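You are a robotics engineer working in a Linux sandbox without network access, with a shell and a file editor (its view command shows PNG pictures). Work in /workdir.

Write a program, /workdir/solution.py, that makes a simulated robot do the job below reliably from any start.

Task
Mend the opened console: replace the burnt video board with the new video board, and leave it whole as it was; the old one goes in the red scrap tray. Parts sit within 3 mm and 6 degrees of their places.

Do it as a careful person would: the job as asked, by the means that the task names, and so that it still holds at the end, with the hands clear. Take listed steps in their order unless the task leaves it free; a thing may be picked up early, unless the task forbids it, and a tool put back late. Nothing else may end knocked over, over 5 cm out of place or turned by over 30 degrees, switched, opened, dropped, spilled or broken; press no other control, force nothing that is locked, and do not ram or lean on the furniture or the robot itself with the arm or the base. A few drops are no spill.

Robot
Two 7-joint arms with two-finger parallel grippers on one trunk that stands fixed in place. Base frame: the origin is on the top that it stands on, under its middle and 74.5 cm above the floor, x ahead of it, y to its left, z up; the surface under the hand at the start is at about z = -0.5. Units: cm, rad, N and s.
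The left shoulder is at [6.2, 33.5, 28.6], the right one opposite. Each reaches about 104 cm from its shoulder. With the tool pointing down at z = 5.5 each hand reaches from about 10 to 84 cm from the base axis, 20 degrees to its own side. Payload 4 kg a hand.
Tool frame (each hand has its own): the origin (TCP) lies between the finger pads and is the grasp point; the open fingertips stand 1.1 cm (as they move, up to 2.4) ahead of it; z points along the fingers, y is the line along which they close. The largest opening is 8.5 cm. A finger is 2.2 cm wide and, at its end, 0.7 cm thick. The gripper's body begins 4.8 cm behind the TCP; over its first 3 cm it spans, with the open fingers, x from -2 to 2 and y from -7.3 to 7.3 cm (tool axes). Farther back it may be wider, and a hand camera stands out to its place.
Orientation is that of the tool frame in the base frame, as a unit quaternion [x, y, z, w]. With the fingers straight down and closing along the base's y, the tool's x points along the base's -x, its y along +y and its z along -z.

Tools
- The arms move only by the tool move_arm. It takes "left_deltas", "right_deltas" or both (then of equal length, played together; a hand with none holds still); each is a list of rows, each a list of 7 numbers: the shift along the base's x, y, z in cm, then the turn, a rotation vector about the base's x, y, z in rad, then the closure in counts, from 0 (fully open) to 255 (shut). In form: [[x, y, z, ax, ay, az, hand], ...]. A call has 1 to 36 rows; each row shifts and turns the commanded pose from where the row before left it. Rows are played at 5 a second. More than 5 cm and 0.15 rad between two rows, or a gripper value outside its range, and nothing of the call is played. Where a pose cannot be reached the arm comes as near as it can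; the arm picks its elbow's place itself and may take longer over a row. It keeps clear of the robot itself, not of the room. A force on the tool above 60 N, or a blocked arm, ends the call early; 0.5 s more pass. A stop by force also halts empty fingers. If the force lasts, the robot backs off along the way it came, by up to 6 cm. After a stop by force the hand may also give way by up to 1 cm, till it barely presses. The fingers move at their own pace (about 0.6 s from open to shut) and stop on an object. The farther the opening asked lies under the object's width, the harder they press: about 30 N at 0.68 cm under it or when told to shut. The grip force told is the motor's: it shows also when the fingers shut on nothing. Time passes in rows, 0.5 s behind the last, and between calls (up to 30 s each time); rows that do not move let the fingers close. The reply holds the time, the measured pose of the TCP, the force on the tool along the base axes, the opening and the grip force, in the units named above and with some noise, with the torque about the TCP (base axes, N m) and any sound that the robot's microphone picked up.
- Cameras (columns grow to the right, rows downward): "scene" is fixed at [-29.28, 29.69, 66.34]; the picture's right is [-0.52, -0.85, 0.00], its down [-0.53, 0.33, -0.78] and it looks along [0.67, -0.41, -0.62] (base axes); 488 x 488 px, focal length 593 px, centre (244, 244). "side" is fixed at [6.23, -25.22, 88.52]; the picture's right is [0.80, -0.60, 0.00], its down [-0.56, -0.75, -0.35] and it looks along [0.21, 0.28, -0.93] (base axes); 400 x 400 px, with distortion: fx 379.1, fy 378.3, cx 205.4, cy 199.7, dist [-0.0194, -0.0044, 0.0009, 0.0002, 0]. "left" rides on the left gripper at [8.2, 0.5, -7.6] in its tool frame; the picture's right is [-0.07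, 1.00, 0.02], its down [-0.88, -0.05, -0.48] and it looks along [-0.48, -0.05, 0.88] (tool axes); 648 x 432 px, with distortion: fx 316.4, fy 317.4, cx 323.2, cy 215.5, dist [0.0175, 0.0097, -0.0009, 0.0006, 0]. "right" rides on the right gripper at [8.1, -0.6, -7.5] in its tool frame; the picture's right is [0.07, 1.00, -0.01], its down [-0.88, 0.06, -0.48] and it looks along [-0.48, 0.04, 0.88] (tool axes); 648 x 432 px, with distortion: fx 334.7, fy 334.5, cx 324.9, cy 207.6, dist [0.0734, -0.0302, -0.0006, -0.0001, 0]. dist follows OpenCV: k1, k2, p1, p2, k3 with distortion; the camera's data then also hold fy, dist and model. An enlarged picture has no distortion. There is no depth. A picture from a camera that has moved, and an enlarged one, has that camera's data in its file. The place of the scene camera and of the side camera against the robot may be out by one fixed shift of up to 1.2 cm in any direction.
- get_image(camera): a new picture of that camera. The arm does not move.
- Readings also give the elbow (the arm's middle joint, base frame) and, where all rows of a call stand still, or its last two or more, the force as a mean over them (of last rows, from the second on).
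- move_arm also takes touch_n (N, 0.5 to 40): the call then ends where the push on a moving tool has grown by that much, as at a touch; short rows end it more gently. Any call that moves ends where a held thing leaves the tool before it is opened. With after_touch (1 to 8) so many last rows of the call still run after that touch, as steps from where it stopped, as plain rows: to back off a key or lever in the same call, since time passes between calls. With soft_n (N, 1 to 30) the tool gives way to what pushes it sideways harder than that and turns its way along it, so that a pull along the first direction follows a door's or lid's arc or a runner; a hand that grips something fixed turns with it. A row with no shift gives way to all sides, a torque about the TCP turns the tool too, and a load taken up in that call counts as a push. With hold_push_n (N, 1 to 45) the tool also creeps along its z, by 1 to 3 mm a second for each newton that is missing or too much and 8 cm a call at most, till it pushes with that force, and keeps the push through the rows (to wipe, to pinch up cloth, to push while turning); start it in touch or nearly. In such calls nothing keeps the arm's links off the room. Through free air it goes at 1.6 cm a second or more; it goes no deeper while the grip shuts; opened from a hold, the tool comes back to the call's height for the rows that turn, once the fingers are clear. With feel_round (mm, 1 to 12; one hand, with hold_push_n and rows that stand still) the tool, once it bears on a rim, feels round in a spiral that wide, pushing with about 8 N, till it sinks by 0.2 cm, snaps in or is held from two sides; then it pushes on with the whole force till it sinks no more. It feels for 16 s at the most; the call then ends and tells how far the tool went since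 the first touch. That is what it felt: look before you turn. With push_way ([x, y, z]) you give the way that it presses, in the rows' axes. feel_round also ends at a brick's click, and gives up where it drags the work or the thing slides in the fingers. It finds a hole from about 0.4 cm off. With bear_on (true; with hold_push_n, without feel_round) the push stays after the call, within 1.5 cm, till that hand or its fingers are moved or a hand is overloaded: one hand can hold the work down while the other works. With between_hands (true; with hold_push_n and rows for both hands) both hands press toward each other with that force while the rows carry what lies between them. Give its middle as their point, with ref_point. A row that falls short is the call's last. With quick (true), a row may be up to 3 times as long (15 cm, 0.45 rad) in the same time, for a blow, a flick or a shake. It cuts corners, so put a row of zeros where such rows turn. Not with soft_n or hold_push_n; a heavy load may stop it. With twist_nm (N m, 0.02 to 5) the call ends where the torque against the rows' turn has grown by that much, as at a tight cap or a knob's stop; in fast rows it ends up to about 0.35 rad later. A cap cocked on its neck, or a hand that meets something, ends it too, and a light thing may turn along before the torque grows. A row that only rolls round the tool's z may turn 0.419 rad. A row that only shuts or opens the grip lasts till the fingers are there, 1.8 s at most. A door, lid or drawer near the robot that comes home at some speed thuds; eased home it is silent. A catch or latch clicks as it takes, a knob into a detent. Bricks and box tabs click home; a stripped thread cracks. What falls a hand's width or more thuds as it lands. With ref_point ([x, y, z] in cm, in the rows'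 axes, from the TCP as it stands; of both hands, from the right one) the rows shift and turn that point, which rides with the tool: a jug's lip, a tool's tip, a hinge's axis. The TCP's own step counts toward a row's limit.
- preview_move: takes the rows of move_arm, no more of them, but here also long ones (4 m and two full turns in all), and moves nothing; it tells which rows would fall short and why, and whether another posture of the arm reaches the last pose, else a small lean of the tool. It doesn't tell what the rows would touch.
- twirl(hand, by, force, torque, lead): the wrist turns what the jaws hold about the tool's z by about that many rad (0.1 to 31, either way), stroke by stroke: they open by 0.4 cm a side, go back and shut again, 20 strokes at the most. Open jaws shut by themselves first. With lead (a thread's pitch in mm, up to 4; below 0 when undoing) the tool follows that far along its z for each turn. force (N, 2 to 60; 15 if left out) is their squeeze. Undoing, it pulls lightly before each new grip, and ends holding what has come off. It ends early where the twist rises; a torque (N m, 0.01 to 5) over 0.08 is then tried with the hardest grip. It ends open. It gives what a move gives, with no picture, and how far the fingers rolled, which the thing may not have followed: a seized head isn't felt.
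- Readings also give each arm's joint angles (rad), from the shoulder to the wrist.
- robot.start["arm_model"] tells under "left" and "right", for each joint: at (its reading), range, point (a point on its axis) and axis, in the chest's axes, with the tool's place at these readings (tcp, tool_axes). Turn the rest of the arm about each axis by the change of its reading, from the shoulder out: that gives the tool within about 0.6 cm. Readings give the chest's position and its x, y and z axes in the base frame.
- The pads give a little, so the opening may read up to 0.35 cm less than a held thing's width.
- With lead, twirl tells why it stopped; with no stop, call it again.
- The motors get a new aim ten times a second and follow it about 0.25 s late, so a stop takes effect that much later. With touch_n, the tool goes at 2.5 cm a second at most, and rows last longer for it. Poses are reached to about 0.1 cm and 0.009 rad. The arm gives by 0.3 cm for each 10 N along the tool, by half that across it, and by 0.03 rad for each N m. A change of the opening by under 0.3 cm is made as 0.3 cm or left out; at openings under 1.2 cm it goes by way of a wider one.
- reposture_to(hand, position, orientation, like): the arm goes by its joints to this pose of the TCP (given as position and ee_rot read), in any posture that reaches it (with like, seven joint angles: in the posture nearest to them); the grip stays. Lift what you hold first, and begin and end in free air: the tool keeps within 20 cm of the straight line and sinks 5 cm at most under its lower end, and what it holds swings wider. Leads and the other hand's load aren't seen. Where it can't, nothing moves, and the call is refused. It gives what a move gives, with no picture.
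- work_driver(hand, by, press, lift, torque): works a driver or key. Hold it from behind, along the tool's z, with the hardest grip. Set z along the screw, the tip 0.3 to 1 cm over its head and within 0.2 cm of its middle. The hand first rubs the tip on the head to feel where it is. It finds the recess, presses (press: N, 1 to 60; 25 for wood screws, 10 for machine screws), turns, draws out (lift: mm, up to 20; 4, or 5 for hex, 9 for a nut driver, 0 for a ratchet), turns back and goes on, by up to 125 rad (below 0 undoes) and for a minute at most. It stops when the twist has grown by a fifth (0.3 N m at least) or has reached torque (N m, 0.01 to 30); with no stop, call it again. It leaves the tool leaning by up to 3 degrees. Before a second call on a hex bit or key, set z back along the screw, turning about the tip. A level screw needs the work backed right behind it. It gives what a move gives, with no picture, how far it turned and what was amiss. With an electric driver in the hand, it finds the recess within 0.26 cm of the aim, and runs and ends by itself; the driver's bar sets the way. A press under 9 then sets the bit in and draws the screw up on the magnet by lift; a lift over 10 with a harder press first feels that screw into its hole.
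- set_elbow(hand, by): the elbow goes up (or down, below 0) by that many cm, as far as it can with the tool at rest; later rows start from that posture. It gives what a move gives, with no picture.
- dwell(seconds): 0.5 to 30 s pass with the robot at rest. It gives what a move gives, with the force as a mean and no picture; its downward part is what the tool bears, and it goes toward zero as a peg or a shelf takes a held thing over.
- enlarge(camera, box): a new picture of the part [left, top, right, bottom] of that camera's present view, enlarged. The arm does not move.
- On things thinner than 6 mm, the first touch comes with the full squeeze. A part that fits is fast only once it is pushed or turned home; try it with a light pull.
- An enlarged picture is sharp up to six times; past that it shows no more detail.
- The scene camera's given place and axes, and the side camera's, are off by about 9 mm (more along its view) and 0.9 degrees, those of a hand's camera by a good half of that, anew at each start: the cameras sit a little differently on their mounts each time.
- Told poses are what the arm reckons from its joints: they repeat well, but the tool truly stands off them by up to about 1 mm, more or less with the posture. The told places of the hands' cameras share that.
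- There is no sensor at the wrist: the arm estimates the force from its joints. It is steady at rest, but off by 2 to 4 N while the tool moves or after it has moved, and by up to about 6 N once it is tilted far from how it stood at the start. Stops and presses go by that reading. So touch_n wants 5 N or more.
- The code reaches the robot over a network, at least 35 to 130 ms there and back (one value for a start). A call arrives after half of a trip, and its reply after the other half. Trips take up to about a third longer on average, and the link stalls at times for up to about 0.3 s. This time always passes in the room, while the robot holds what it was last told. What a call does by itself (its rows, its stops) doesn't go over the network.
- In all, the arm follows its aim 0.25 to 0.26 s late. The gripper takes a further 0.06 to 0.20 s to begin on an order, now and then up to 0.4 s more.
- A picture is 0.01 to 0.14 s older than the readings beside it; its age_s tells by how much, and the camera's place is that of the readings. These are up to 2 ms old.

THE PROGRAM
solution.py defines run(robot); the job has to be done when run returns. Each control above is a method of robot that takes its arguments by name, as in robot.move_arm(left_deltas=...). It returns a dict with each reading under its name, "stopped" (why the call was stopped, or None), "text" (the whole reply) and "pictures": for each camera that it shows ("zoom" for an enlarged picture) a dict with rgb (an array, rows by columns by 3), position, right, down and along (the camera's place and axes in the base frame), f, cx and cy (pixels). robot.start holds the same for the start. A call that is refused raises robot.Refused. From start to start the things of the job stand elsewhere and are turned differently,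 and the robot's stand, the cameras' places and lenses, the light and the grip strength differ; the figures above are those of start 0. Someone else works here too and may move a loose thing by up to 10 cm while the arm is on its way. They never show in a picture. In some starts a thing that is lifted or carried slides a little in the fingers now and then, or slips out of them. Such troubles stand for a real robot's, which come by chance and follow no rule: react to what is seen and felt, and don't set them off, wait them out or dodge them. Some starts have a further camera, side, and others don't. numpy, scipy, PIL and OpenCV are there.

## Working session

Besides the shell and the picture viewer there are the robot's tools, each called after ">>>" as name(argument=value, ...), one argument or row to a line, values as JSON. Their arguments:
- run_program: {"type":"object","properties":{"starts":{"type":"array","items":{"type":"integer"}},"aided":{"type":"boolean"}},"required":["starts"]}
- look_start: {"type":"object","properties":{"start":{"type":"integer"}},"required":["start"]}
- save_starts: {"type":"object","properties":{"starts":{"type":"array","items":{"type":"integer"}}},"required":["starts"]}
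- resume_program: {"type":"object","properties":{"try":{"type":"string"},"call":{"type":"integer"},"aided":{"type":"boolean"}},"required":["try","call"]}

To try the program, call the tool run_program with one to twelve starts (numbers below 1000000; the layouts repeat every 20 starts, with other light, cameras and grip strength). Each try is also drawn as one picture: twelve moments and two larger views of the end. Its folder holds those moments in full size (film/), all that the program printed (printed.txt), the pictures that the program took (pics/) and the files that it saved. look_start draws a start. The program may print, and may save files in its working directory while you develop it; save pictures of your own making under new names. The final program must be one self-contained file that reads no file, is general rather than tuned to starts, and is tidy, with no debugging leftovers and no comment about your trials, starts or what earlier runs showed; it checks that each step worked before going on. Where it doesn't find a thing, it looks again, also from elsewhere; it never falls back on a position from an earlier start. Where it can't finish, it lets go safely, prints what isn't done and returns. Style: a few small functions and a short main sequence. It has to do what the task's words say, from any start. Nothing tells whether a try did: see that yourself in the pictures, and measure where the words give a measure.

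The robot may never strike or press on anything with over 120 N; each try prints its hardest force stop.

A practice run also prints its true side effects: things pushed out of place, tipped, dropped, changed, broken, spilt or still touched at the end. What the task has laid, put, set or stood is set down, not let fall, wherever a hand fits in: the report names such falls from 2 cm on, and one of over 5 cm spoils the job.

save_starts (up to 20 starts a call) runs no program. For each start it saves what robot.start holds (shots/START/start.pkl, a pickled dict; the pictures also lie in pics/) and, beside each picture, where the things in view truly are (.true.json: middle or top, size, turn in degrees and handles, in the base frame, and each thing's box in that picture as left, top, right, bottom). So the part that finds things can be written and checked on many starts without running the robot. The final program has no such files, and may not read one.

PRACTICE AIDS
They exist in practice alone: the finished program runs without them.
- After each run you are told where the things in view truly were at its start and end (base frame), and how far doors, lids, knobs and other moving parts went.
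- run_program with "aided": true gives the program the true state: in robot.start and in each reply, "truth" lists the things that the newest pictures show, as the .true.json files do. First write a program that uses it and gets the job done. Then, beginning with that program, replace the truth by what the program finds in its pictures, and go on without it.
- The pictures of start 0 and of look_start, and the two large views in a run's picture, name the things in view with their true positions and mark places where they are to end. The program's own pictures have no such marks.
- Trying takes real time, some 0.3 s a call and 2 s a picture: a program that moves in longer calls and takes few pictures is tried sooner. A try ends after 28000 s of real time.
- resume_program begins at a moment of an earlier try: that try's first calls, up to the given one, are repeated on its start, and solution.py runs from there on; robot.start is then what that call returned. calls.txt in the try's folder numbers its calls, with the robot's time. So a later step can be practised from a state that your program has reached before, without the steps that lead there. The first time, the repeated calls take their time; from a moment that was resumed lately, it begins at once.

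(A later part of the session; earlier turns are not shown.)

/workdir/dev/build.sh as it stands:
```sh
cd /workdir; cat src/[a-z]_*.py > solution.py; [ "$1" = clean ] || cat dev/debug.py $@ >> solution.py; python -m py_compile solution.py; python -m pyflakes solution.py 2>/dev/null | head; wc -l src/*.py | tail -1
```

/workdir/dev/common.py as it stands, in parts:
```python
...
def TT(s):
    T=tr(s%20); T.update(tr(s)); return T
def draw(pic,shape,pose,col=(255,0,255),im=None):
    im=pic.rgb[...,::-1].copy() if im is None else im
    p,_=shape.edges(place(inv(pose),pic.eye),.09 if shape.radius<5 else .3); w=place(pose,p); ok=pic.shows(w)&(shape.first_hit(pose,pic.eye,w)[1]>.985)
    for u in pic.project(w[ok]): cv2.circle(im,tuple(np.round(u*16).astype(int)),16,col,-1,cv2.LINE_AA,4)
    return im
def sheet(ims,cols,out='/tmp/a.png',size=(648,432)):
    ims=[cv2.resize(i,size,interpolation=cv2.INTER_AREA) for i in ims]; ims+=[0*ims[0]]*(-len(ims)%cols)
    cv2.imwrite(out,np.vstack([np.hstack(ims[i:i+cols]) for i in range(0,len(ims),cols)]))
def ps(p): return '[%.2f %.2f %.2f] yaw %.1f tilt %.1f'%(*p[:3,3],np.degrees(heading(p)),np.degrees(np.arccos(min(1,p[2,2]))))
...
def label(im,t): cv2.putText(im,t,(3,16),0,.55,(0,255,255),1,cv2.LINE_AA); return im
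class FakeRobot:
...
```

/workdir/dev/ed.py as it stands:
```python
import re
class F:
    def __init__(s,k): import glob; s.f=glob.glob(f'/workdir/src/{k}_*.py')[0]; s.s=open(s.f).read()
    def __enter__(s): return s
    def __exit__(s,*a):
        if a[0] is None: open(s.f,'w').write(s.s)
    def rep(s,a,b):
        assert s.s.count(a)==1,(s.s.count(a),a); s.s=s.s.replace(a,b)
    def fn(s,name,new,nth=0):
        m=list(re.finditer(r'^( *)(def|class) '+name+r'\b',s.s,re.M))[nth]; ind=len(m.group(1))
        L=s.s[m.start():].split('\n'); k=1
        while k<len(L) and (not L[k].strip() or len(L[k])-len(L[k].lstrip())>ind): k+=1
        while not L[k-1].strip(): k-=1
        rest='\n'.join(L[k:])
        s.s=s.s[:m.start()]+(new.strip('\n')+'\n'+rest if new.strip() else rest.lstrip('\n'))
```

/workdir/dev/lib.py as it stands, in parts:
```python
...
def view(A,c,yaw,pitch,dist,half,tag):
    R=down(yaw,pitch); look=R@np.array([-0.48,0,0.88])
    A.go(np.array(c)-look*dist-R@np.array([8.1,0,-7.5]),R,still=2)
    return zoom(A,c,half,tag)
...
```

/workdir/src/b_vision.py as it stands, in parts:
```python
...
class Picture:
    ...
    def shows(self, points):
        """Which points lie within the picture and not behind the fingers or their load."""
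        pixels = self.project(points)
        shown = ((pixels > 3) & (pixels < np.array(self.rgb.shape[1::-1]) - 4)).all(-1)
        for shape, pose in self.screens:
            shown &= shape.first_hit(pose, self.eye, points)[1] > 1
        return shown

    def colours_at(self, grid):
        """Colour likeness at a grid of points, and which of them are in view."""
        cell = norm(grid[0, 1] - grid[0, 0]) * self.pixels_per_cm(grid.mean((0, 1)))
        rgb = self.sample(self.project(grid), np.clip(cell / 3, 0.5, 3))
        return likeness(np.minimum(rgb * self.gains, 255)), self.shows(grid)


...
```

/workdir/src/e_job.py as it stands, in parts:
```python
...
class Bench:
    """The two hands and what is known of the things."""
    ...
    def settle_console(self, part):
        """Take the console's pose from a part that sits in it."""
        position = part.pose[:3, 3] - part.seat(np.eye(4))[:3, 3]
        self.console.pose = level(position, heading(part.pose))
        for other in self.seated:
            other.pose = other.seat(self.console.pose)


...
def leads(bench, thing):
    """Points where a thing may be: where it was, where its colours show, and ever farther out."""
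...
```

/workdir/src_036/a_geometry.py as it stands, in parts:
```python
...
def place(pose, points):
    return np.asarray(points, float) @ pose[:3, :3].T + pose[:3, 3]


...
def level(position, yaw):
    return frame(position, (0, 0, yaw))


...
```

>>> save_starts(
  starts=[1000,1001,1002,1003,1004,1005,1006,1007,1008,1009,1010,1011,1012,1013,1014,1015,1016,1017,1018,1019],
)

```text
shots/1000: start.pkl, pics/000_scene.true.json, pics/000_right.true.json, pics/000_left.true.json, pics/000_side.true.json
shots/1001: start.pkl, pics/000_scene.true.json, pics/000_right.true.json, pics/000_left.true.json, pics/000_side.true.json
shots/1002: start.pkl, pics/000_scene.true.json, pics/000_right.true.json, pics/000_left.true.json, pics/000_side.true.json
shots/1003: start.pkl, pics/000_scene.true.json, pics/000_right.true.json, pics/000_left.true.json, pics/000_side.true.json
shots/1004: start.pkl, pics/000_scene.true.json, pics/000_right.true.json, pics/000_left.true.json, pics/000_side.true.json
shots/1005: start.pkl, pics/000_scene.true.json, pics/000_right.true.json, pics/000_left.true.json, pics/000_side.true.json
shots/1006: start.pkl, pics/000_scene.true.json, pics/000_right.true.json, pics/000_left.true.json, pics/000_side.true.json
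shots/1007: start.pkl, pics/000_scene.true.json, pics/000_right.true.json, pics/000_left.true.json, pics/000_side.true.json
shots/1008: start.pkl, pics/000_scene.true.json, pics/000_right.true.json, pics/000_left.true.json, pics/000_side.true.json
shots/1009: start.pkl, pics/000_scene.true.json, pics/000_right.true.json, pics/000_left.true.json, pics/000_side.true.json
shots/1010: start.pkl, pics/000_scene.true.json, pics/000_right.true.json, pics/000_left.true.json, pics/000_side.true.json
shots/1011: start.pkl, pics/000_scene.true.json, pics/000_right.true.json, pics/000_left.true.json, pics/000_side.true.json
shots/1012: start.pkl, pics/000_scene.true.json, pics/000_right.true.json, pics/000_left.true.json, pics/000_side.true.json
shots/1013: start.pkl, pics/000_scene.true.json, pics/000_right.true.json, pics/000_left.true.json, pics/000_side.true.json
shots/1014: start.pkl, pics/000_scene.true.json, pics/000_right.true.json, pics/000_left.true.json, pics/000_side.true.json
shots/1015: start.pkl, pics/000_scene.true.json, pics/000_right.true.json, pics/000_left.true.json, pics/000_side.true.json
shots/1016: start.pkl, pics/000_scene.true.json, pics/000_right.true.json, pics/000_left.true.json, pics/000_side.true.json
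shots/1017: start.pkl, pics/000_scene.true.json, pics/000_right.true.json, pics/000_left.true.json, pics/000_side.true.json
shots/1018: start.pkl, pics/000_scene.true.json, pics/000_right.true.json, pics/000_left.true.json, pics/000_side.true.json
shots/1019: start.pkl, pics/000_scene.true.json, pics/000_right.true.json, pics/000_left.true.json, pics/000_side.true.json
```

>>> save_starts(
  starts=[1020,1021,1022,1023,1024,1025,1026,1027,1028,1029,1030,1031,1032,1033,1034,1035,1036,1037,1038,1039],
)

```text
shots/1020: start.pkl, pics/000_scene.true.json, pics/000_right.true.json, pics/000_left.true.json, pics/000_side.true.json
shots/1021: start.pkl, pics/000_scene.true.json, pics/000_right.true.json, pics/000_left.true.json, pics/000_side.true.json
shots/1022: start.pkl, pics/000_scene.true.json, pics/000_right.true.json, pics/000_left.true.json, pics/000_side.true.json
shots/1023: start.pkl, pics/000_scene.true.json, pics/000_right.true.json, pics/000_left.true.json, pics/000_side.true.json
shots/1024: start.pkl, pics/000_scene.true.json, pics/000_right.true.json, pics/000_left.true.json, pics/000_side.true.json
shots/1025: start.pkl, pics/000_scene.true.json, pics/000_right.true.json, pics/000_left.true.json, pics/000_side.true.json
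shots/1026: start.pkl, pics/000_scene.true.json, pics/000_right.true.json, pics/000_left.true.json, pics/000_side.true.json
shots/1027: start.pkl, pics/000_scene.true.json, pics/000_right.true.json, pics/000_left.true.json, pics/000_side.true.json
shots/1028: start.pkl, pics/000_scene.true.json, pics/000_right.true.json, pics/000_left.true.json, pics/000_side.true.json
shots/1029: start.pkl, pics/000_scene.true.json, pics/000_right.true.json, pics/000_left.true.json, pics/000_side.true.json
shots/1030: start.pkl, pics/000_scene.true.json, pics/000_right.true.json, pics/000_left.true.json, pics/000_side.true.json
shots/1031: start.pkl, pics/000_scene.true.json, pics/000_right.true.json, pics/000_left.true.json, pics/000_side.true.json
shots/1032: start.pkl, pics/000_scene.true.json, pics/000_right.true.json, pics/000_left.true.json, pics/000_side.true.json
shots/1033: start.pkl, pics/000_scene.true.json, pics/000_right.true.json, pics/000_left.true.json, pics/000_side.true.json
shots/1034: start.pkl, pics/000_scene.true.json, pics/000_right.true.json, pics/000_left.true.json, pics/000_side.true.json
shots/1035: start.pkl, pics/000_scene.true.json, pics/000_right.true.json, pics/000_left.true.json, pics/000_side.true.json
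shots/1036: start.pkl, pics/000_scene.true.json, pics/000_right.true.json, pics/000_left.true.json, pics/000_side.true.json
shots/1037: start.pkl, pics/000_scene.true.json, pics/000_right.true.json, pics/000_left.true.json, pics/000_side.true.json
shots/1038: start.pkl, pics/000_scene.true.json, pics/000_right.true.json, pics/000_left.true.json, pics/000_side.true.json
shots/1039: start.pkl, pics/000_scene.true.json, pics/000_right.true.json, pics/000_left.true.json, pics/000_side.true.json
```

>>> save_starts(
  starts=[1040,1041,1042,1043,1044,1045,1046,1047,1048,1049,1050,1051,1052,1053,1054,1055,1056,1057,1058,1059],
)

```text
shots/1040: start.pkl, pics/000_scene.true.json, pics/000_right.true.json, pics/000_left.true.json, pics/000_side.true.json
shots/1041: start.pkl, pics/000_scene.true.json, pics/000_right.true.json, pics/000_left.true.json, pics/000_side.true.json
shots/1042: start.pkl, pics/000_scene.true.json, pics/000_right.true.json, pics/000_left.true.json, pics/000_side.true.json
shots/1043: start.pkl, pics/000_scene.true.json, pics/000_right.true.json, pics/000_left.true.json, pics/000_side.true.json
shots/1044: start.pkl, pics/000_scene.true.json, pics/000_right.true.json, pics/000_left.true.json, pics/000_side.true.json
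shots/1045: start.pkl, pics/000_scene.true.json, pics/000_right.true.json, pics/000_left.true.json, pics/000_side.true.json
shots/1046: start.pkl, pics/000_scene.true.json, pics/000_right.true.json, pics/000_left.true.json, pics/000_side.true.json
shots/1047: start.pkl, pics/000_scene.true.json, pics/000_right.true.json, pics/000_left.true.json, pics/000_side.true.json
shots/1048: start.pkl, pics/000_scene.true.json, pics/000_right.true.json, pics/000_left.true.json, pics/000_side.true.json
shots/1049: start.pkl, pics/000_scene.true.json, pics/000_right.true.json, pics/000_left.true.json, pics/000_side.true.json
shots/1050: start.pkl, pics/000_scene.true.json, pics/000_right.true.json, pics/000_left.true.json, pics/000_side.true.json
shots/1051: start.pkl, pics/000_scene.true.json, pics/000_right.true.json, pics/000_left.true.json, pics/000_side.true.json
shots/1052: start.pkl, pics/000_scene.true.json, pics/000_right.true.json, pics/000_left.true.json, pics/000_side.true.json
shots/1053: start.pkl, pics/000_scene.true.json, pics/000_right.true.json, pics/000_left.true.json, pics/000_side.true.json
shots/1054: start.pkl, pics/000_scene.true.json, pics/000_right.true.json, pics/000_left.true.json, pics/000_side.true.json
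shots/1055: start.pkl, pics/000_scene.true.json, pics/000_right.true.json, pics/000_left.true.json, pics/000_side.true.json
shots/1056: start.pkl, pics/000_scene.true.json, pics/000_right.true.json, pics/000_left.true.json, pics/000_side.true.json
shots/1057: start.pkl, pics/000_scene.true.json, pics/000_right.true.json, pics/000_left.true.json, pics/000_side.true.json
shots/1058: start.pkl, pics/000_scene.true.json, pics/000_right.true.json, pics/000_left.true.json, pics/000_side.true.json
shots/1059: start.pkl, pics/000_scene.true.json, pics/000_right.true.json, pics/000_left.true.json, pics/000_side.true.json
```

>>> save_starts(
  starts=[1060,1061,1062,1063,1064,1065,1066,1067,1068,1069,1070,1071,1072,1073,1074,1075,1076,1077,1078,1079],
)

```text
shots/1060: start.pkl, pics/000_scene.true.json, pics/000_right.true.json, pics/000_left.true.json, pics/000_side.true.json
shots/1061: start.pkl, pics/000_scene.true.json, pics/000_right.true.json, pics/000_left.true.json, pics/000_side.true.json
shots/1062: start.pkl, pics/000_scene.true.json, pics/000_right.true.json, pics/000_left.true.json, pics/000_side.true.json
shots/1063: start.pkl, pics/000_scene.true.json, pics/000_right.true.json, pics/000_left.true.json, pics/000_side.true.json
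shots/1064: start.pkl, pics/000_scene.true.json, pics/000_right.true.json, pics/000_left.true.json, pics/000_side.true.json
shots/1065: start.pkl, pics/000_scene.true.json, pics/000_right.true.json, pics/000_left.true.json, pics/000_side.true.json
shots/1066: start.pkl, pics/000_scene.true.json, pics/000_right.true.json, pics/000_left.true.json, pics/000_side.true.json
shots/1067: start.pkl, pics/000_scene.true.json, pics/000_right.true.json, pics/000_left.true.json, pics/000_side.true.json
shots/1068: start.pkl, pics/000_scene.true.json, pics/000_right.true.json, pics/000_left.true.json, pics/000_side.true.json
shots/1069: start.pkl, pics/000_scene.true.json, pics/000_right.true.json, pics/000_left.true.json, pics/000_side.true.json
shots/1070: start.pkl, pics/000_scene.true.json, pics/000_right.true.json, pics/000_left.true.json, pics/000_side.true.json
shots/1071: start.pkl, pics/000_scene.true.json, pics/000_right.true.json, pics/000_left.true.json, pics/000_side.true.json
shots/1072: start.pkl, pics/000_scene.true.json, pics/000_right.true.json, pics/000_left.true.json, pics/000_side.true.json
shots/1073: start.pkl, pics/000_scene.true.json, pics/000_right.true.json, pics/000_left.true.json, pics/000_side.true.json
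shots/1074: start.pkl, pics/000_scene.true.json, pics/000_right.true.json, pics/000_left.true.json, pics/000_side.true.json
shots/1075: start.pkl, pics/000_scene.true.json, pics/000_right.true.json, pics/000_left.true.json, pics/000_side.true.json
shots/1076: start.pkl, pics/000_scene.true.json, pics/000_right.true.json, pics/000_left.true.json, pics/000_side.true.json
shots/1077: start.pkl, pics/000_scene.true.json, pics/000_right.true.json, pics/000_left.true.json, pics/000_side.true.json
shots/1078: start.pkl, pics/000_scene.true.json, pics/000_right.true.json, pics/000_left.true.json, pics/000_side.true.json
shots/1079: start.pkl, pics/000_scene.true.json, pics/000_right.true.json, pics/000_left.true.json, pics/000_side.true.json
```

```bash
cd /workdir && cat dev/bench_leads.py dev/dist.py | head -60
```

```text
from common import *
import itertools,re
def load(f): d=json.load(open(f[:-4]+'.json')); d['rgb']=np.ascontiguousarray(cv2.imread(f)[...,::-1]); return d
res=[];seen=set()
for R in sorted(glob.glob('runs/0[23]*_start*'))[::-1]:
    n=int(R.split('start')[1]); key=lambda f:int(os.path.basename(f).split('_')[0])
    ns=sorted(glob.glob(R+'/*_spot_new.pkl'),key=key); fs=sorted(glob.glob(R+'/*_measure_shield.pkl'),key=key)
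    if n in seen or not ns: continue
    t=pickle.load(open(ns[0],'rb'))['truth']
    if not t: continue
    seen.add(n); P=sorted(glob.glob(R+'/pics/*.png'),key=key); k=4 if os.path.exists(R+'/pics/000_side.png') else 3
    M=re.findall(r'match (\w+) reach 42',open(R+'/log.txt').read())[::k]; i=[j for j,f in enumerate(P) if 'scene' in f and key(f)][M.index('blue')]
    name=lambda f:os.path.basename(f)[:-4].split('_')[1]
    rob=FakeRobot(n if n<60 else n%20); b=Bench(rob); b.fixed_cameras=['scene','side'][:k-2]
    b.mat.outline=Mat([Picture(load(f'{R}/pics/000_{c}.png')) for c in b.fixed_cameras]).outline
    c=pickle.load(open(fs[0],'rb')); sc=c['scale']
    for th in (b.console,b.new,*b.seated): th.shape=th.shape.scaled(sc)
    b.can.pose=c['after']; b.settle_console(b.can); b.mat.height=b.console.pose[2,3]-1.7*sc
    m=re.search(r'> set_down.*\n.*-> (\[[^]]*\])',open(R+'/log.txt').read()); b.can.pose=level(np.r_[eval(m.group(1))[:2],b.mat.height],heading(b.can.pose))
    b.burnt.pose=pickle.load(open(sorted(glob.glob(R+'/*_spot_burnt.pkl'),key=key)[-1],'rb'))['after']
    pics={name(f):f for f in P[i:i+k]}; rob.get_image=lambda camera:{'pictures':{camera:load(pics[camera])}}
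    for h in b.hands: h.look()
    r=next((j for j,p in enumerate(itertools.islice(leads(b,b.new),4)) if norm((p-t['centre'])[:2])<4.5),9)
    res.append((n,r))
print(len(res),np.bincount([r for _,r in res]),[x for x in res if x[1]])
import json,pickle,glob,numpy as np,os
def tr(s):
    T={}
    for f in glob.glob(f'shots/{s}/pics/*.true.json'):
        for t in json.load(open(f))['things']:
            if 'centre' in t: T[t['name']]=t
    return T
if __name__=='__main__':
  for s in sorted(map(int,os.listdir('shots')),key=lambda s:(s%20,s)):
    d=pickle.load(open(f'shots/{s}/start.pkl','rb')); T=tr(s)
    b=T.get('new video board',dict(centre=0,yaw=0,tilt=0));c=T['steel shield can'];t=T['red scrap tray']
    print(s,'side' in d['pictures'],'nb',b['centre'],b['yaw'],b['tilt'],'can',c['centre'],c['yaw'],T['opened console']['size'][0],'tray',t['centre'][:2],d['arm_model']['left']['point'][0][1], set(T)-set(tr(0)) or '')
```

```bash
cd /workdir && cat > dev/bench_first.py <<'E'
import sys; sys.path.insert(0,'/workdir/dev')
from common import *
import itertools
from multiprocessing import Pool
cv2.setNumThreads(1)
def job(a):
    n,noside=a
    rob=FakeRobot(n); T=TT(n)
    if noside: rob.start['pictures'].pop('side',None)
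    rob.get_image=lambda camera:{'pictures':rob.start['pictures']}
    b=Bench(rob); out=[n,noside]
    if not len(b.mat.outline): return out+['NO MAT']
    m=T['teal job board']; P=level((*m['centre'][:2],0),np.radians(m['yaw'])); o=place(inv(P),np.c_[b.mat.outline,0*b.mat.outline[:,0]])[:,:2]
    half=np.array(m['size'][:2])/2
    out+=[round(ConvexHull(o).volume/np.prod(2*half),2),round((abs(o)-half).max(),1)]
    def rank(th,name): return next((j for j,p in enumerate(itertools.islice(leads(b,th),3)) if norm((p-T[name]['centre'])[:2])<4.5),9)
    out.append(rank(b.console,'opened console'))
    t=T['steel shield can']; b.can.pose=level((*t['centre'][:2],t['foot_top_z'][0]),np.radians(t['yaw'])); b.settle_console(b.can); b.mat.height=b.console.pose[2,3]-1.7
    out.append(rank(b.tray,'red scrap tray'))
    out.append(np.round(max(h.camera.gains.max() for h in b.hands),2))
    return out
with Pool(2) as P: R=P.map(job,[(n,s) for n in range(int(sys.argv[1]),int(sys.argv[2])) for s in (0,1)])
for r in R:
    if len(r)<5 or r[2]<.8 or r[3]>5 or r[4] or r[5]: print(*r)
A=np.array([r[2:] for r in R if len(r)>4],float); print(len(R),A.min(0),np.median(A,0),A.max(0))
E
OMP_NUM_THREADS=1 OPENBLAS_NUM_THREADS=1 python dev/bench_first.py 1000 1080
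```

```text
1004 1 0.97 0.5 0 1 1.04
1009 0 0.99 3.2 1 9 1.11
1009 1 0.96 1.8 0 9 1.11
1011 1 0.79 0.6 0 0 1.06
1013 1 0.94 1.0 2 0 1.09
1025 0 1.1 5.6 0 9 1.13
1033 0 1.02 1.1 1 0 1.2
1033 1 0.9 0.4 9 0 1.2
1038 0 0.94 0.7 9 0 1.21
1040 0 1.06 4.7 0 9 1.05
1042 0 1.05 4.5 0 1 1.21
1042 1 0.94 4.5 0 1 1.21
1048 0 1.06 2.6 1 0 1.11
1050 0 1.11 5.8 0 1 1.23
1050 1 1.02 5.8 0 9 1.23
1058 0 1.01 1.4 9 0 1.09
1058 1 0.79 1.4 0 0 1.09
160 [0.79 0.4  0.   0.   1.03] [1.   1.7  0.   0.   1.11] [1.13 5.8  9.   9.   1.27]
```

```bash
cd /workdir && cat > dev/r6.py <<'E'
import sys; sys.path.insert(0,'/workdir/dev')
from common import *
import common
ims=[]; m0=match_colours
for a in sys.argv[2:]:
    n=int(a); rob=FakeRobot(n); T=TT(n)
    rob.get_image=lambda camera:{'pictures':rob.start['pictures']}
    b=Bench(rob)
    if sys.argv[1]=='tray':
        t=T['steel shield can']; b.can.pose=level((*t['centre'][:2],t['foot_top_z'][0]),np.radians(t['yaw'])); b.settle_console(b.can); b.mat.height=b.console.pose[2,3]-1.7
    th=getattr(b,sys.argv[1]); true=T[{'tray':'red scrap tray','console':'opened console'}[sys.argv[1]]]
    def mc(shape,pic,*r):
        f=m0(shape,pic,*r); s,p=f[0]; e=norm((place(p,shape.middle)-true['centre'])[:2])
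        print(n,'%.2f'%s,ps(p),'err %.1f'%e,'true yaw',true['yaw'],'gains',pic.gains)
        ims.append(label(draw(pic,shape,p),'%d %.2f err %.1f'%(n,s,e))); return f
    common.match_colours=mc
    next(leads(b,th))
sheet(ims,4,size=(400,300))
E
python dev/r6.py console 1009 1033 1038 1058
```

```text
1009 0.67 [27.24 -5.87 1.70] yaw -80.0 tilt 0.0 err 3.2 true yaw -74.0 gains [1.    1.093 1.045]
1009 0.76 [27.83 23.96 1.70] yaw 100.0 tilt 0.0 err 21.8 true yaw -74.0 gains [1.    1.049 1.034]
1009 0.28 [25.81 -7.95 1.70] yaw -80.0 tilt 0.0 err 0.7 true yaw -74.0 gains [1.007 1.091 1.   ]
1009 0.10 [51.54 -14.38 1.70] yaw -80.0 tilt 0.0 err 26.9 true yaw -74.0 gains [1.088 1.111 1.   ]
1033 0.62 [32.22 -34.09 1.70] yaw -100.0 tilt 0.0 err 26.7 true yaw -88.0 gains [1.    1.016 1.017]
1033 0.60 [31.10 -10.41 1.70] yaw -80.0 tilt 0.0 err 1.4 true yaw -88.0 gains [1.    1.018 1.018]
1033 0.54 [31.10 -9.69 1.70] yaw -80.0 tilt 0.0 err 1.2 true yaw -88.0 gains [1.    1.198 1.122]
1033 0.31 [31.10 -9.69 1.70] yaw -80.0 tilt 0.0 err 1.2 true yaw -88.0 gains [1.    1.069 1.08 ]
1038 0.52 [41.93 18.80 1.70] yaw -160.0 tilt 0.0 err 1.3 true yaw -152.0 gains [1.    1.145 1.091]
1038 0.60 [44.89 9.14 1.70] yaw -20.0 tilt 0.0 err 6.8 true yaw -152.0 gains [1.    1.185 1.178]
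1038 0.56 [41.93 18.08 1.70] yaw -160.0 tilt 0.0 err 0.6 true yaw -152.0 gains [1.012 1.    1.087]
1038 0.54 [42.64 17.37 1.70] yaw -160.0 tilt 0.0 err 1.0 true yaw -152.0 gains [1.    1.208 1.128]
1058 0.64 [44.72 7.78 1.70] yaw -20.0 tilt 0.0 err 6.5 true yaw -152.0 gains [1.067 1.069 1.   ]
1058 0.44 [41.75 19.58 1.70] yaw -160.0 tilt 0.0 err 2.1 true yaw -152.0 gains [1.226 1.05  1.   ]
1058 0.32 [41.75 16.72 1.70] yaw -160.0 tilt 0.0 err 0.8 true yaw -152.0 gains [1.087 1.06  1.   ]
1058 0.51 [42.47 17.44 1.70] yaw -160.0 tilt 0.0 err 0.8 true yaw -152.0 gains [1.009 1.085 1.   ]
```

View /tmp/a.png

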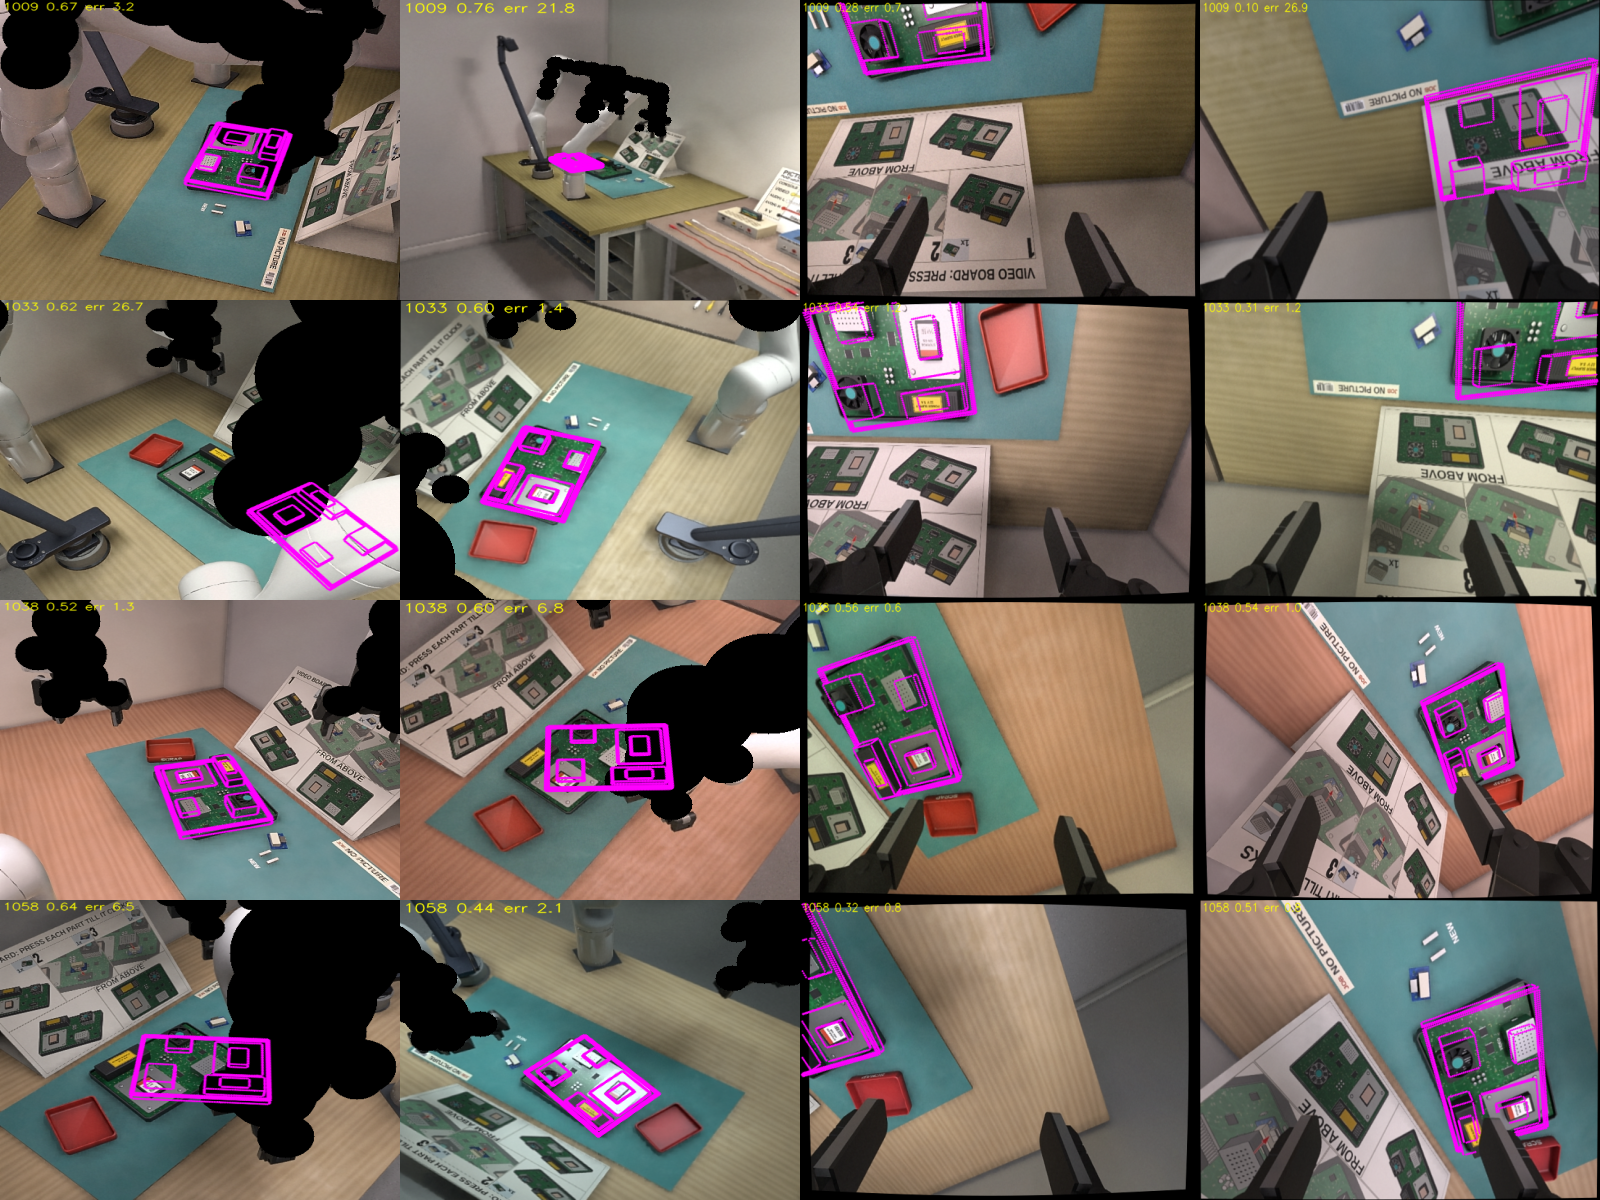

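```bash
cd /workdir && cat > /tmp/e.py <<'E'
import sys; sys.path.insert(0,'/workdir/dev')
from ed import F
with F('b') as f:
    f.rep('"""Colour likeness at a grid of points, and which of them are in view."""','"""Colour likeness at a grid of points, and which are in view and not blacked out."""')
    f.rep("255)), self.shows(grid)","255)), self.shows(grid) & rgb.any(-1)")
E
python /tmp/e.py; OMP_NUM_THREADS=1 OPENBLAS_NUM_THREADS=1 python dev/bench_first.py 1000 1080
```

```text
1004 1 0.97 0.5 0 1 1.04
1009 0 0.99 3.2 1 9 1.11
1009 1 0.96 1.8 0 9 1.11
1011 1 0.79 0.6 0 0 1.06
1025 0 1.1 5.6 0 9 1.13
1040 0 1.06 4.7 0 9 1.05
1042 0 1.05 4.5 0 1 1.21
1042 1 0.94 4.5 0 1 1.21
1048 0 1.06 2.6 1 0 1.11
1050 0 1.11 5.8 0 1 1.23
1050 1 1.02 5.8 0 9 1.23
1058 1 0.79 1.4 0 0 1.09
160 [0.79 0.4  0.   0.   1.03] [1.   1.7  0.   0.   1.11] [1.13 5.8  1.   9.   1.27]
```

```bash
cd /workdir && python dev/r6.py console 1009 1048 && cp /tmp/a.png /tmp/b.png && python dev/r6.py tray 1009 1025 1040 1050
```

```text
1009 0.55 [26.52 -6.59 1.70] yaw -80.0 tilt 0.0 err 2.2 true yaw -74.0 gains [1.    1.093 1.045]
1009 0.76 [27.83 23.96 1.70] yaw 100.0 tilt 0.0 err 21.8 true yaw -74.0 gains [1.    1.049 1.034]
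1009 0.28 [25.81 -7.95 1.70] yaw -80.0 tilt 0.0 err 0.7 true yaw -74.0 gains [1.007 1.091 1.   ]
1009 0.10 [51.54 -14.38 1.70] yaw -80.0 tilt 0.0 err 26.9 true yaw -74.0 gains [1.088 1.111 1.   ]
1048 0.71 [35.33 20.39 1.70] yaw 100.0 tilt 0.0 err 21.7 true yaw -101.0 gains [1.    1.031 1.065]
1048 0.64 [32.29 -8.75 1.70] yaw -100.0 tilt 0.0 err 0.8 true yaw -101.0 gains [1.007 1.    1.085]
1048 0.67 [31.57 -10.18 1.70] yaw -100.0 tilt 0.0 err 0.8 true yaw -101.0 gains [1.    1.099 1.107]
1048 0.70 [31.57 -8.75 1.70] yaw -100.0 tilt 0.0 err 0.8 true yaw -101.0 gains [1.017 1.    1.011]
1009 0.00 [3.91 -26.62 0.20] yaw -120.0 tilt 0.0 err 51.2 true yaw -141.0 gains [1.    1.092 1.044]
1009 0.00 [2.92 -16.78 0.20] yaw -80.0 tilt 0.0 err 43.0 true yaw -141.0 gains [1.    1.048 1.033]
1009 0.22 [25.71 20.87 0.20] yaw -140.0 tilt 0.0 err 1.1 true yaw -141.0 gains [1.007 1.091 1.   ]
1009 0.00 [-10.29 -24.71 0.20] yaw -140.0 tilt 0.0 err 57.1 true yaw -141.0 gains [1.086 1.11  1.   ]
1025 1.31 [39.14 24.67 0.70] yaw -100.0 tilt 0.0 err 4.0 true yaw 73.0 gains [1.    1.039 1.071]
1025 1.37 [41.12 25.66 0.70] yaw -100.0 tilt 0.0 err 4.7 true yaw 73.0 gains [1.    1.002 1.021]
1025 1.04 [40.79 20.37 0.70] yaw -100.0 tilt 0.0 err 0.6 true yaw 73.0 gains [1.    1.037 1.025]
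1025 0.00 [28.24 -21.25 0.70] yaw -180.0 tilt 0.0 err 44.0 true yaw 73.0 gains [1.071 1.    1.128]
1040 1.46 [24.27 24.18 0.10] yaw -80.0 tilt 0.0 err 5.0 true yaw 99.0 gains [1.    1.063 1.056]
1040 1.24 [24.93 20.54 0.10] yaw -80.0 tilt 0.0 err 2.0 true yaw 99.0 gains [1.111 1.007 1.   ]
1040 0.00 [-2.82 -23.72 0.10] yaw -180.0 tilt 0.0 err 50.3 true yaw 99.0 gains [1.049 1.    1.035]
1040 0.00 [1.48 -23.72 0.10] yaw -100.0 tilt 0.0 err 48.2 true yaw 99.0 gains [1.034 1.044 1.   ]
1050 1.45 [36.15 31.92 0.70] yaw -100.0 tilt 0.0 err 5.3 true yaw 80.0 gains [1.    1.027 1.002]
1050 1.12 [33.18 27.29 0.70] yaw -100.0 tilt 0.0 err 1.2 true yaw 80.0 gains [1.082 1.013 1.   ]
1050 0.49 [33.84 26.63 0.70] yaw -100.0 tilt 0.0 err 0.5 true yaw 80.0 gains [1.    1.205 1.234]
1050 0.00 [6.75 -16.97 0.70] yaw -160.0 tilt 0.0 err 51.8 true yaw 80.0 gains [1.021 1.    1.021]
```

View /tmp/a.png

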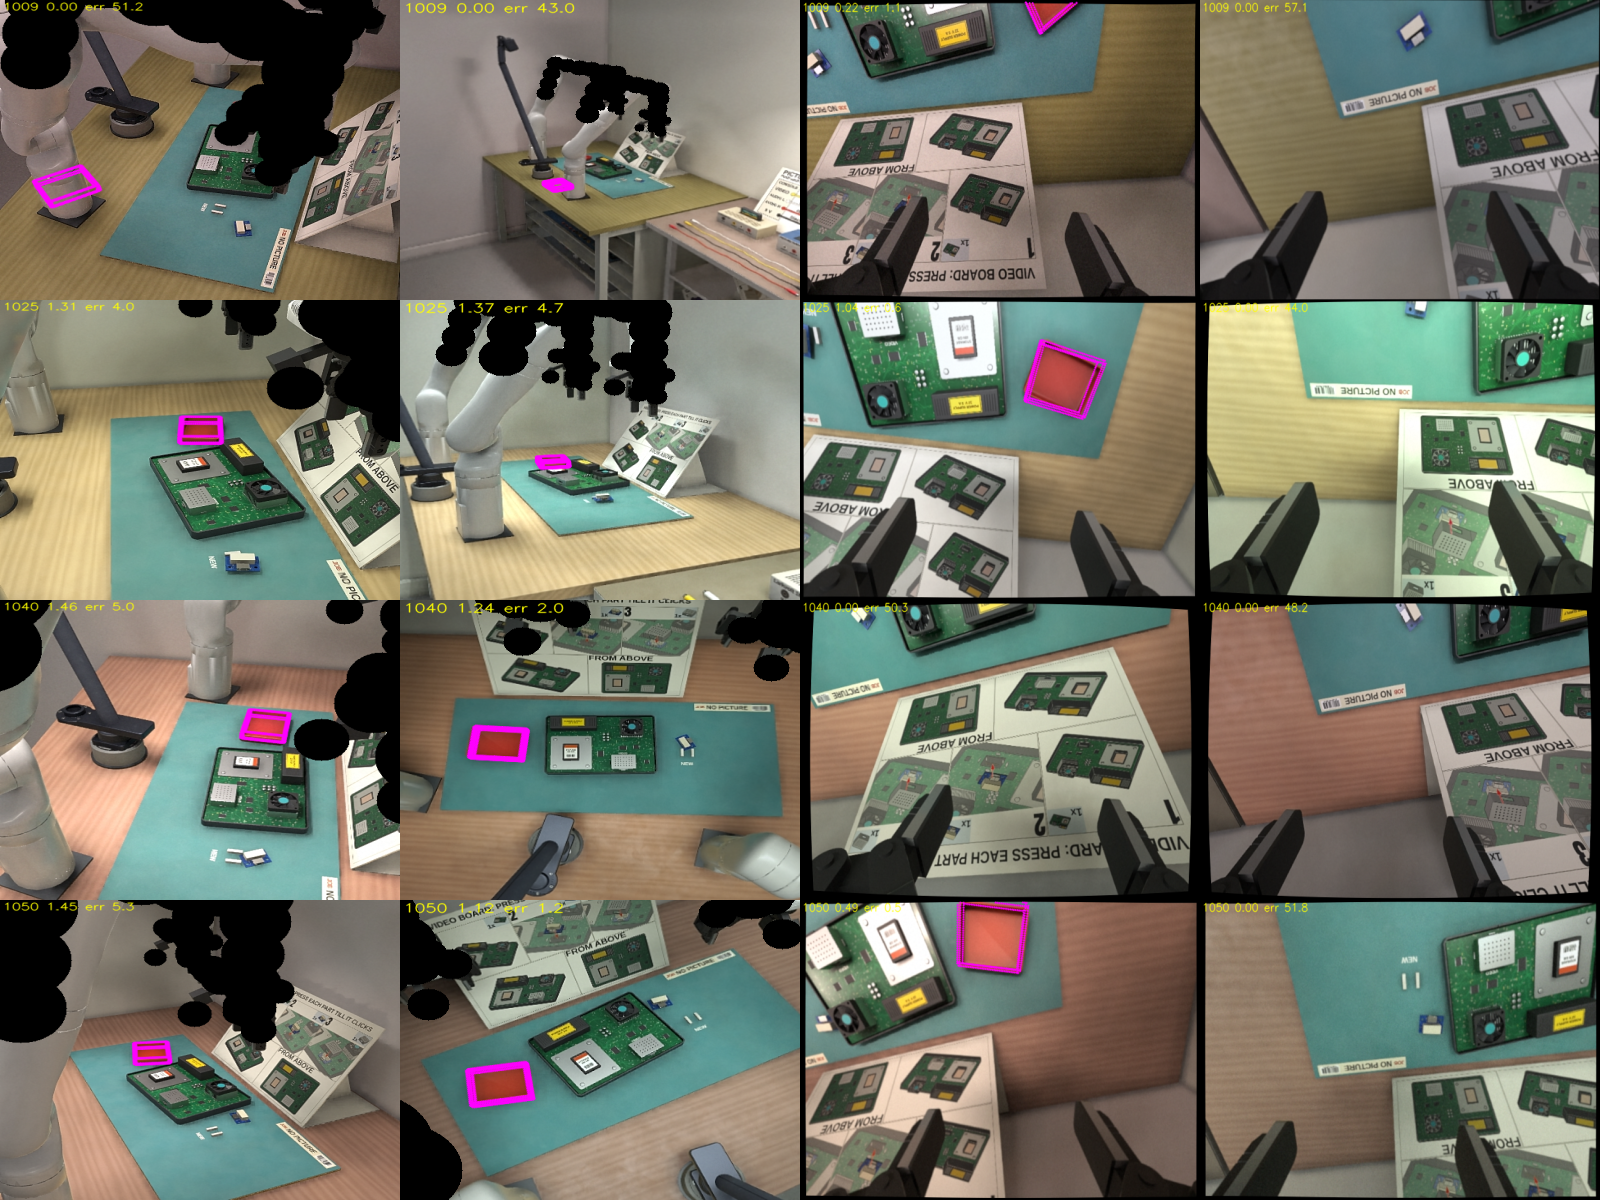

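```bash
cd /workdir && awk 'length>100' src/*.py; sh dev/build.sh
```

```text
 1488 total
```

>>> run_program(
  starts=[1009,201],
  aided=true,
)

```text
start 1009: the program ran to its end; ended at 500 s after 377 calls; force stops 0; side effects: none; picture: runs/042_start1009/film.png
truly, at the start (base frame, cm): new video board middle [41.1, -23.7, 0.9], turned 121.0 degrees; steel shield can middle [25.9, -9.1, 3.0], turned -74.0 degrees; video board leaflet middle [57.3, -0.2, 12.6], turned -80.0 degrees; opened console middle [30.2, -2.5, 2.7], turned -74.0 degrees; red scrap tray middle [25.5, 19.8, 1.4], turned -141.0 degrees; teal job board middle [30.5, -5.0, 0.1], turned -80.0 degrees
truly, at the end (base frame, cm): new video board middle [25.9, -9.1, 2.9], turned -74.0 degrees; steel shield can middle [25.9, -9.1, 3.0], turned -74.0 degrees; burnt video board middle [24.8, 19.7, 1.3], turned -49.0 degrees; red scrap tray top [25.5, 19.8, 0.5], turned 39.0 degrees; opened console middle [30.2, -2.5, 2.7], turned -74.0 degrees; teal job board middle [30.5, -5.0, 0.1], turned -80.0 degrees; red scrap tray middle [25.5, 19.8, 1.4], turned -141.0 degrees; video board leaflet middle [57.3, -0.2, 12.6], turned -80.0 degrees
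The console is mended.
calls 377 real 516 s cpu 35

start 201: the program ran to its end; ended at 423 s after 313 calls; force stops 0; side effects: none; picture: runs/042_start201/film.png
truly, at the start (base frame, cm): new video board middle [41.5, -25.7, 0.8], turned 135.0 degrees; steel shield can middle [30.3, -10.5, 3.0], turned -102.0 degrees; red scrap tray top [40.7, 15.1, 0.4], turned -101.0 degrees; red scrap tray middle [40.7, 15.1, 1.2], turned 79.0 degrees; video board leaflet middle [62.3, -14.5, 12.5], turned -101.0 degrees; opened console middle [37.4, -6.5, 2.7], turned -102.0 degrees; teal job board middle [35.4, -7.7, 0.1], turned -101.0 degrees
truly, at the end (base frame, cm): new video board middle [30.3, -10.5, 2.9], turned -102.0 degrees; steel shield can middle [30.3, -10.5, 3.0], turned -102.0 degrees; burnt video board middle [39.8, 14.4, 1.2], turned -73.0 degrees; red scrap tray top [40.7, 15.1, 0.4], turned -101.0 degrees; opened console middle [37.4, -6.5, 2.7], turned -102.0 degrees; teal job board middle [35.4, -7.7, 0.1], turned -101.0 degrees; red scrap tray middle [40.7, 15.1, 1.2], turned 79.0 degrees; video board leaflet middle [62.3, -14.5, 12.5], turned -101.0 degrees
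The console is mended.
calls 313 real 415 s cpu 15
```

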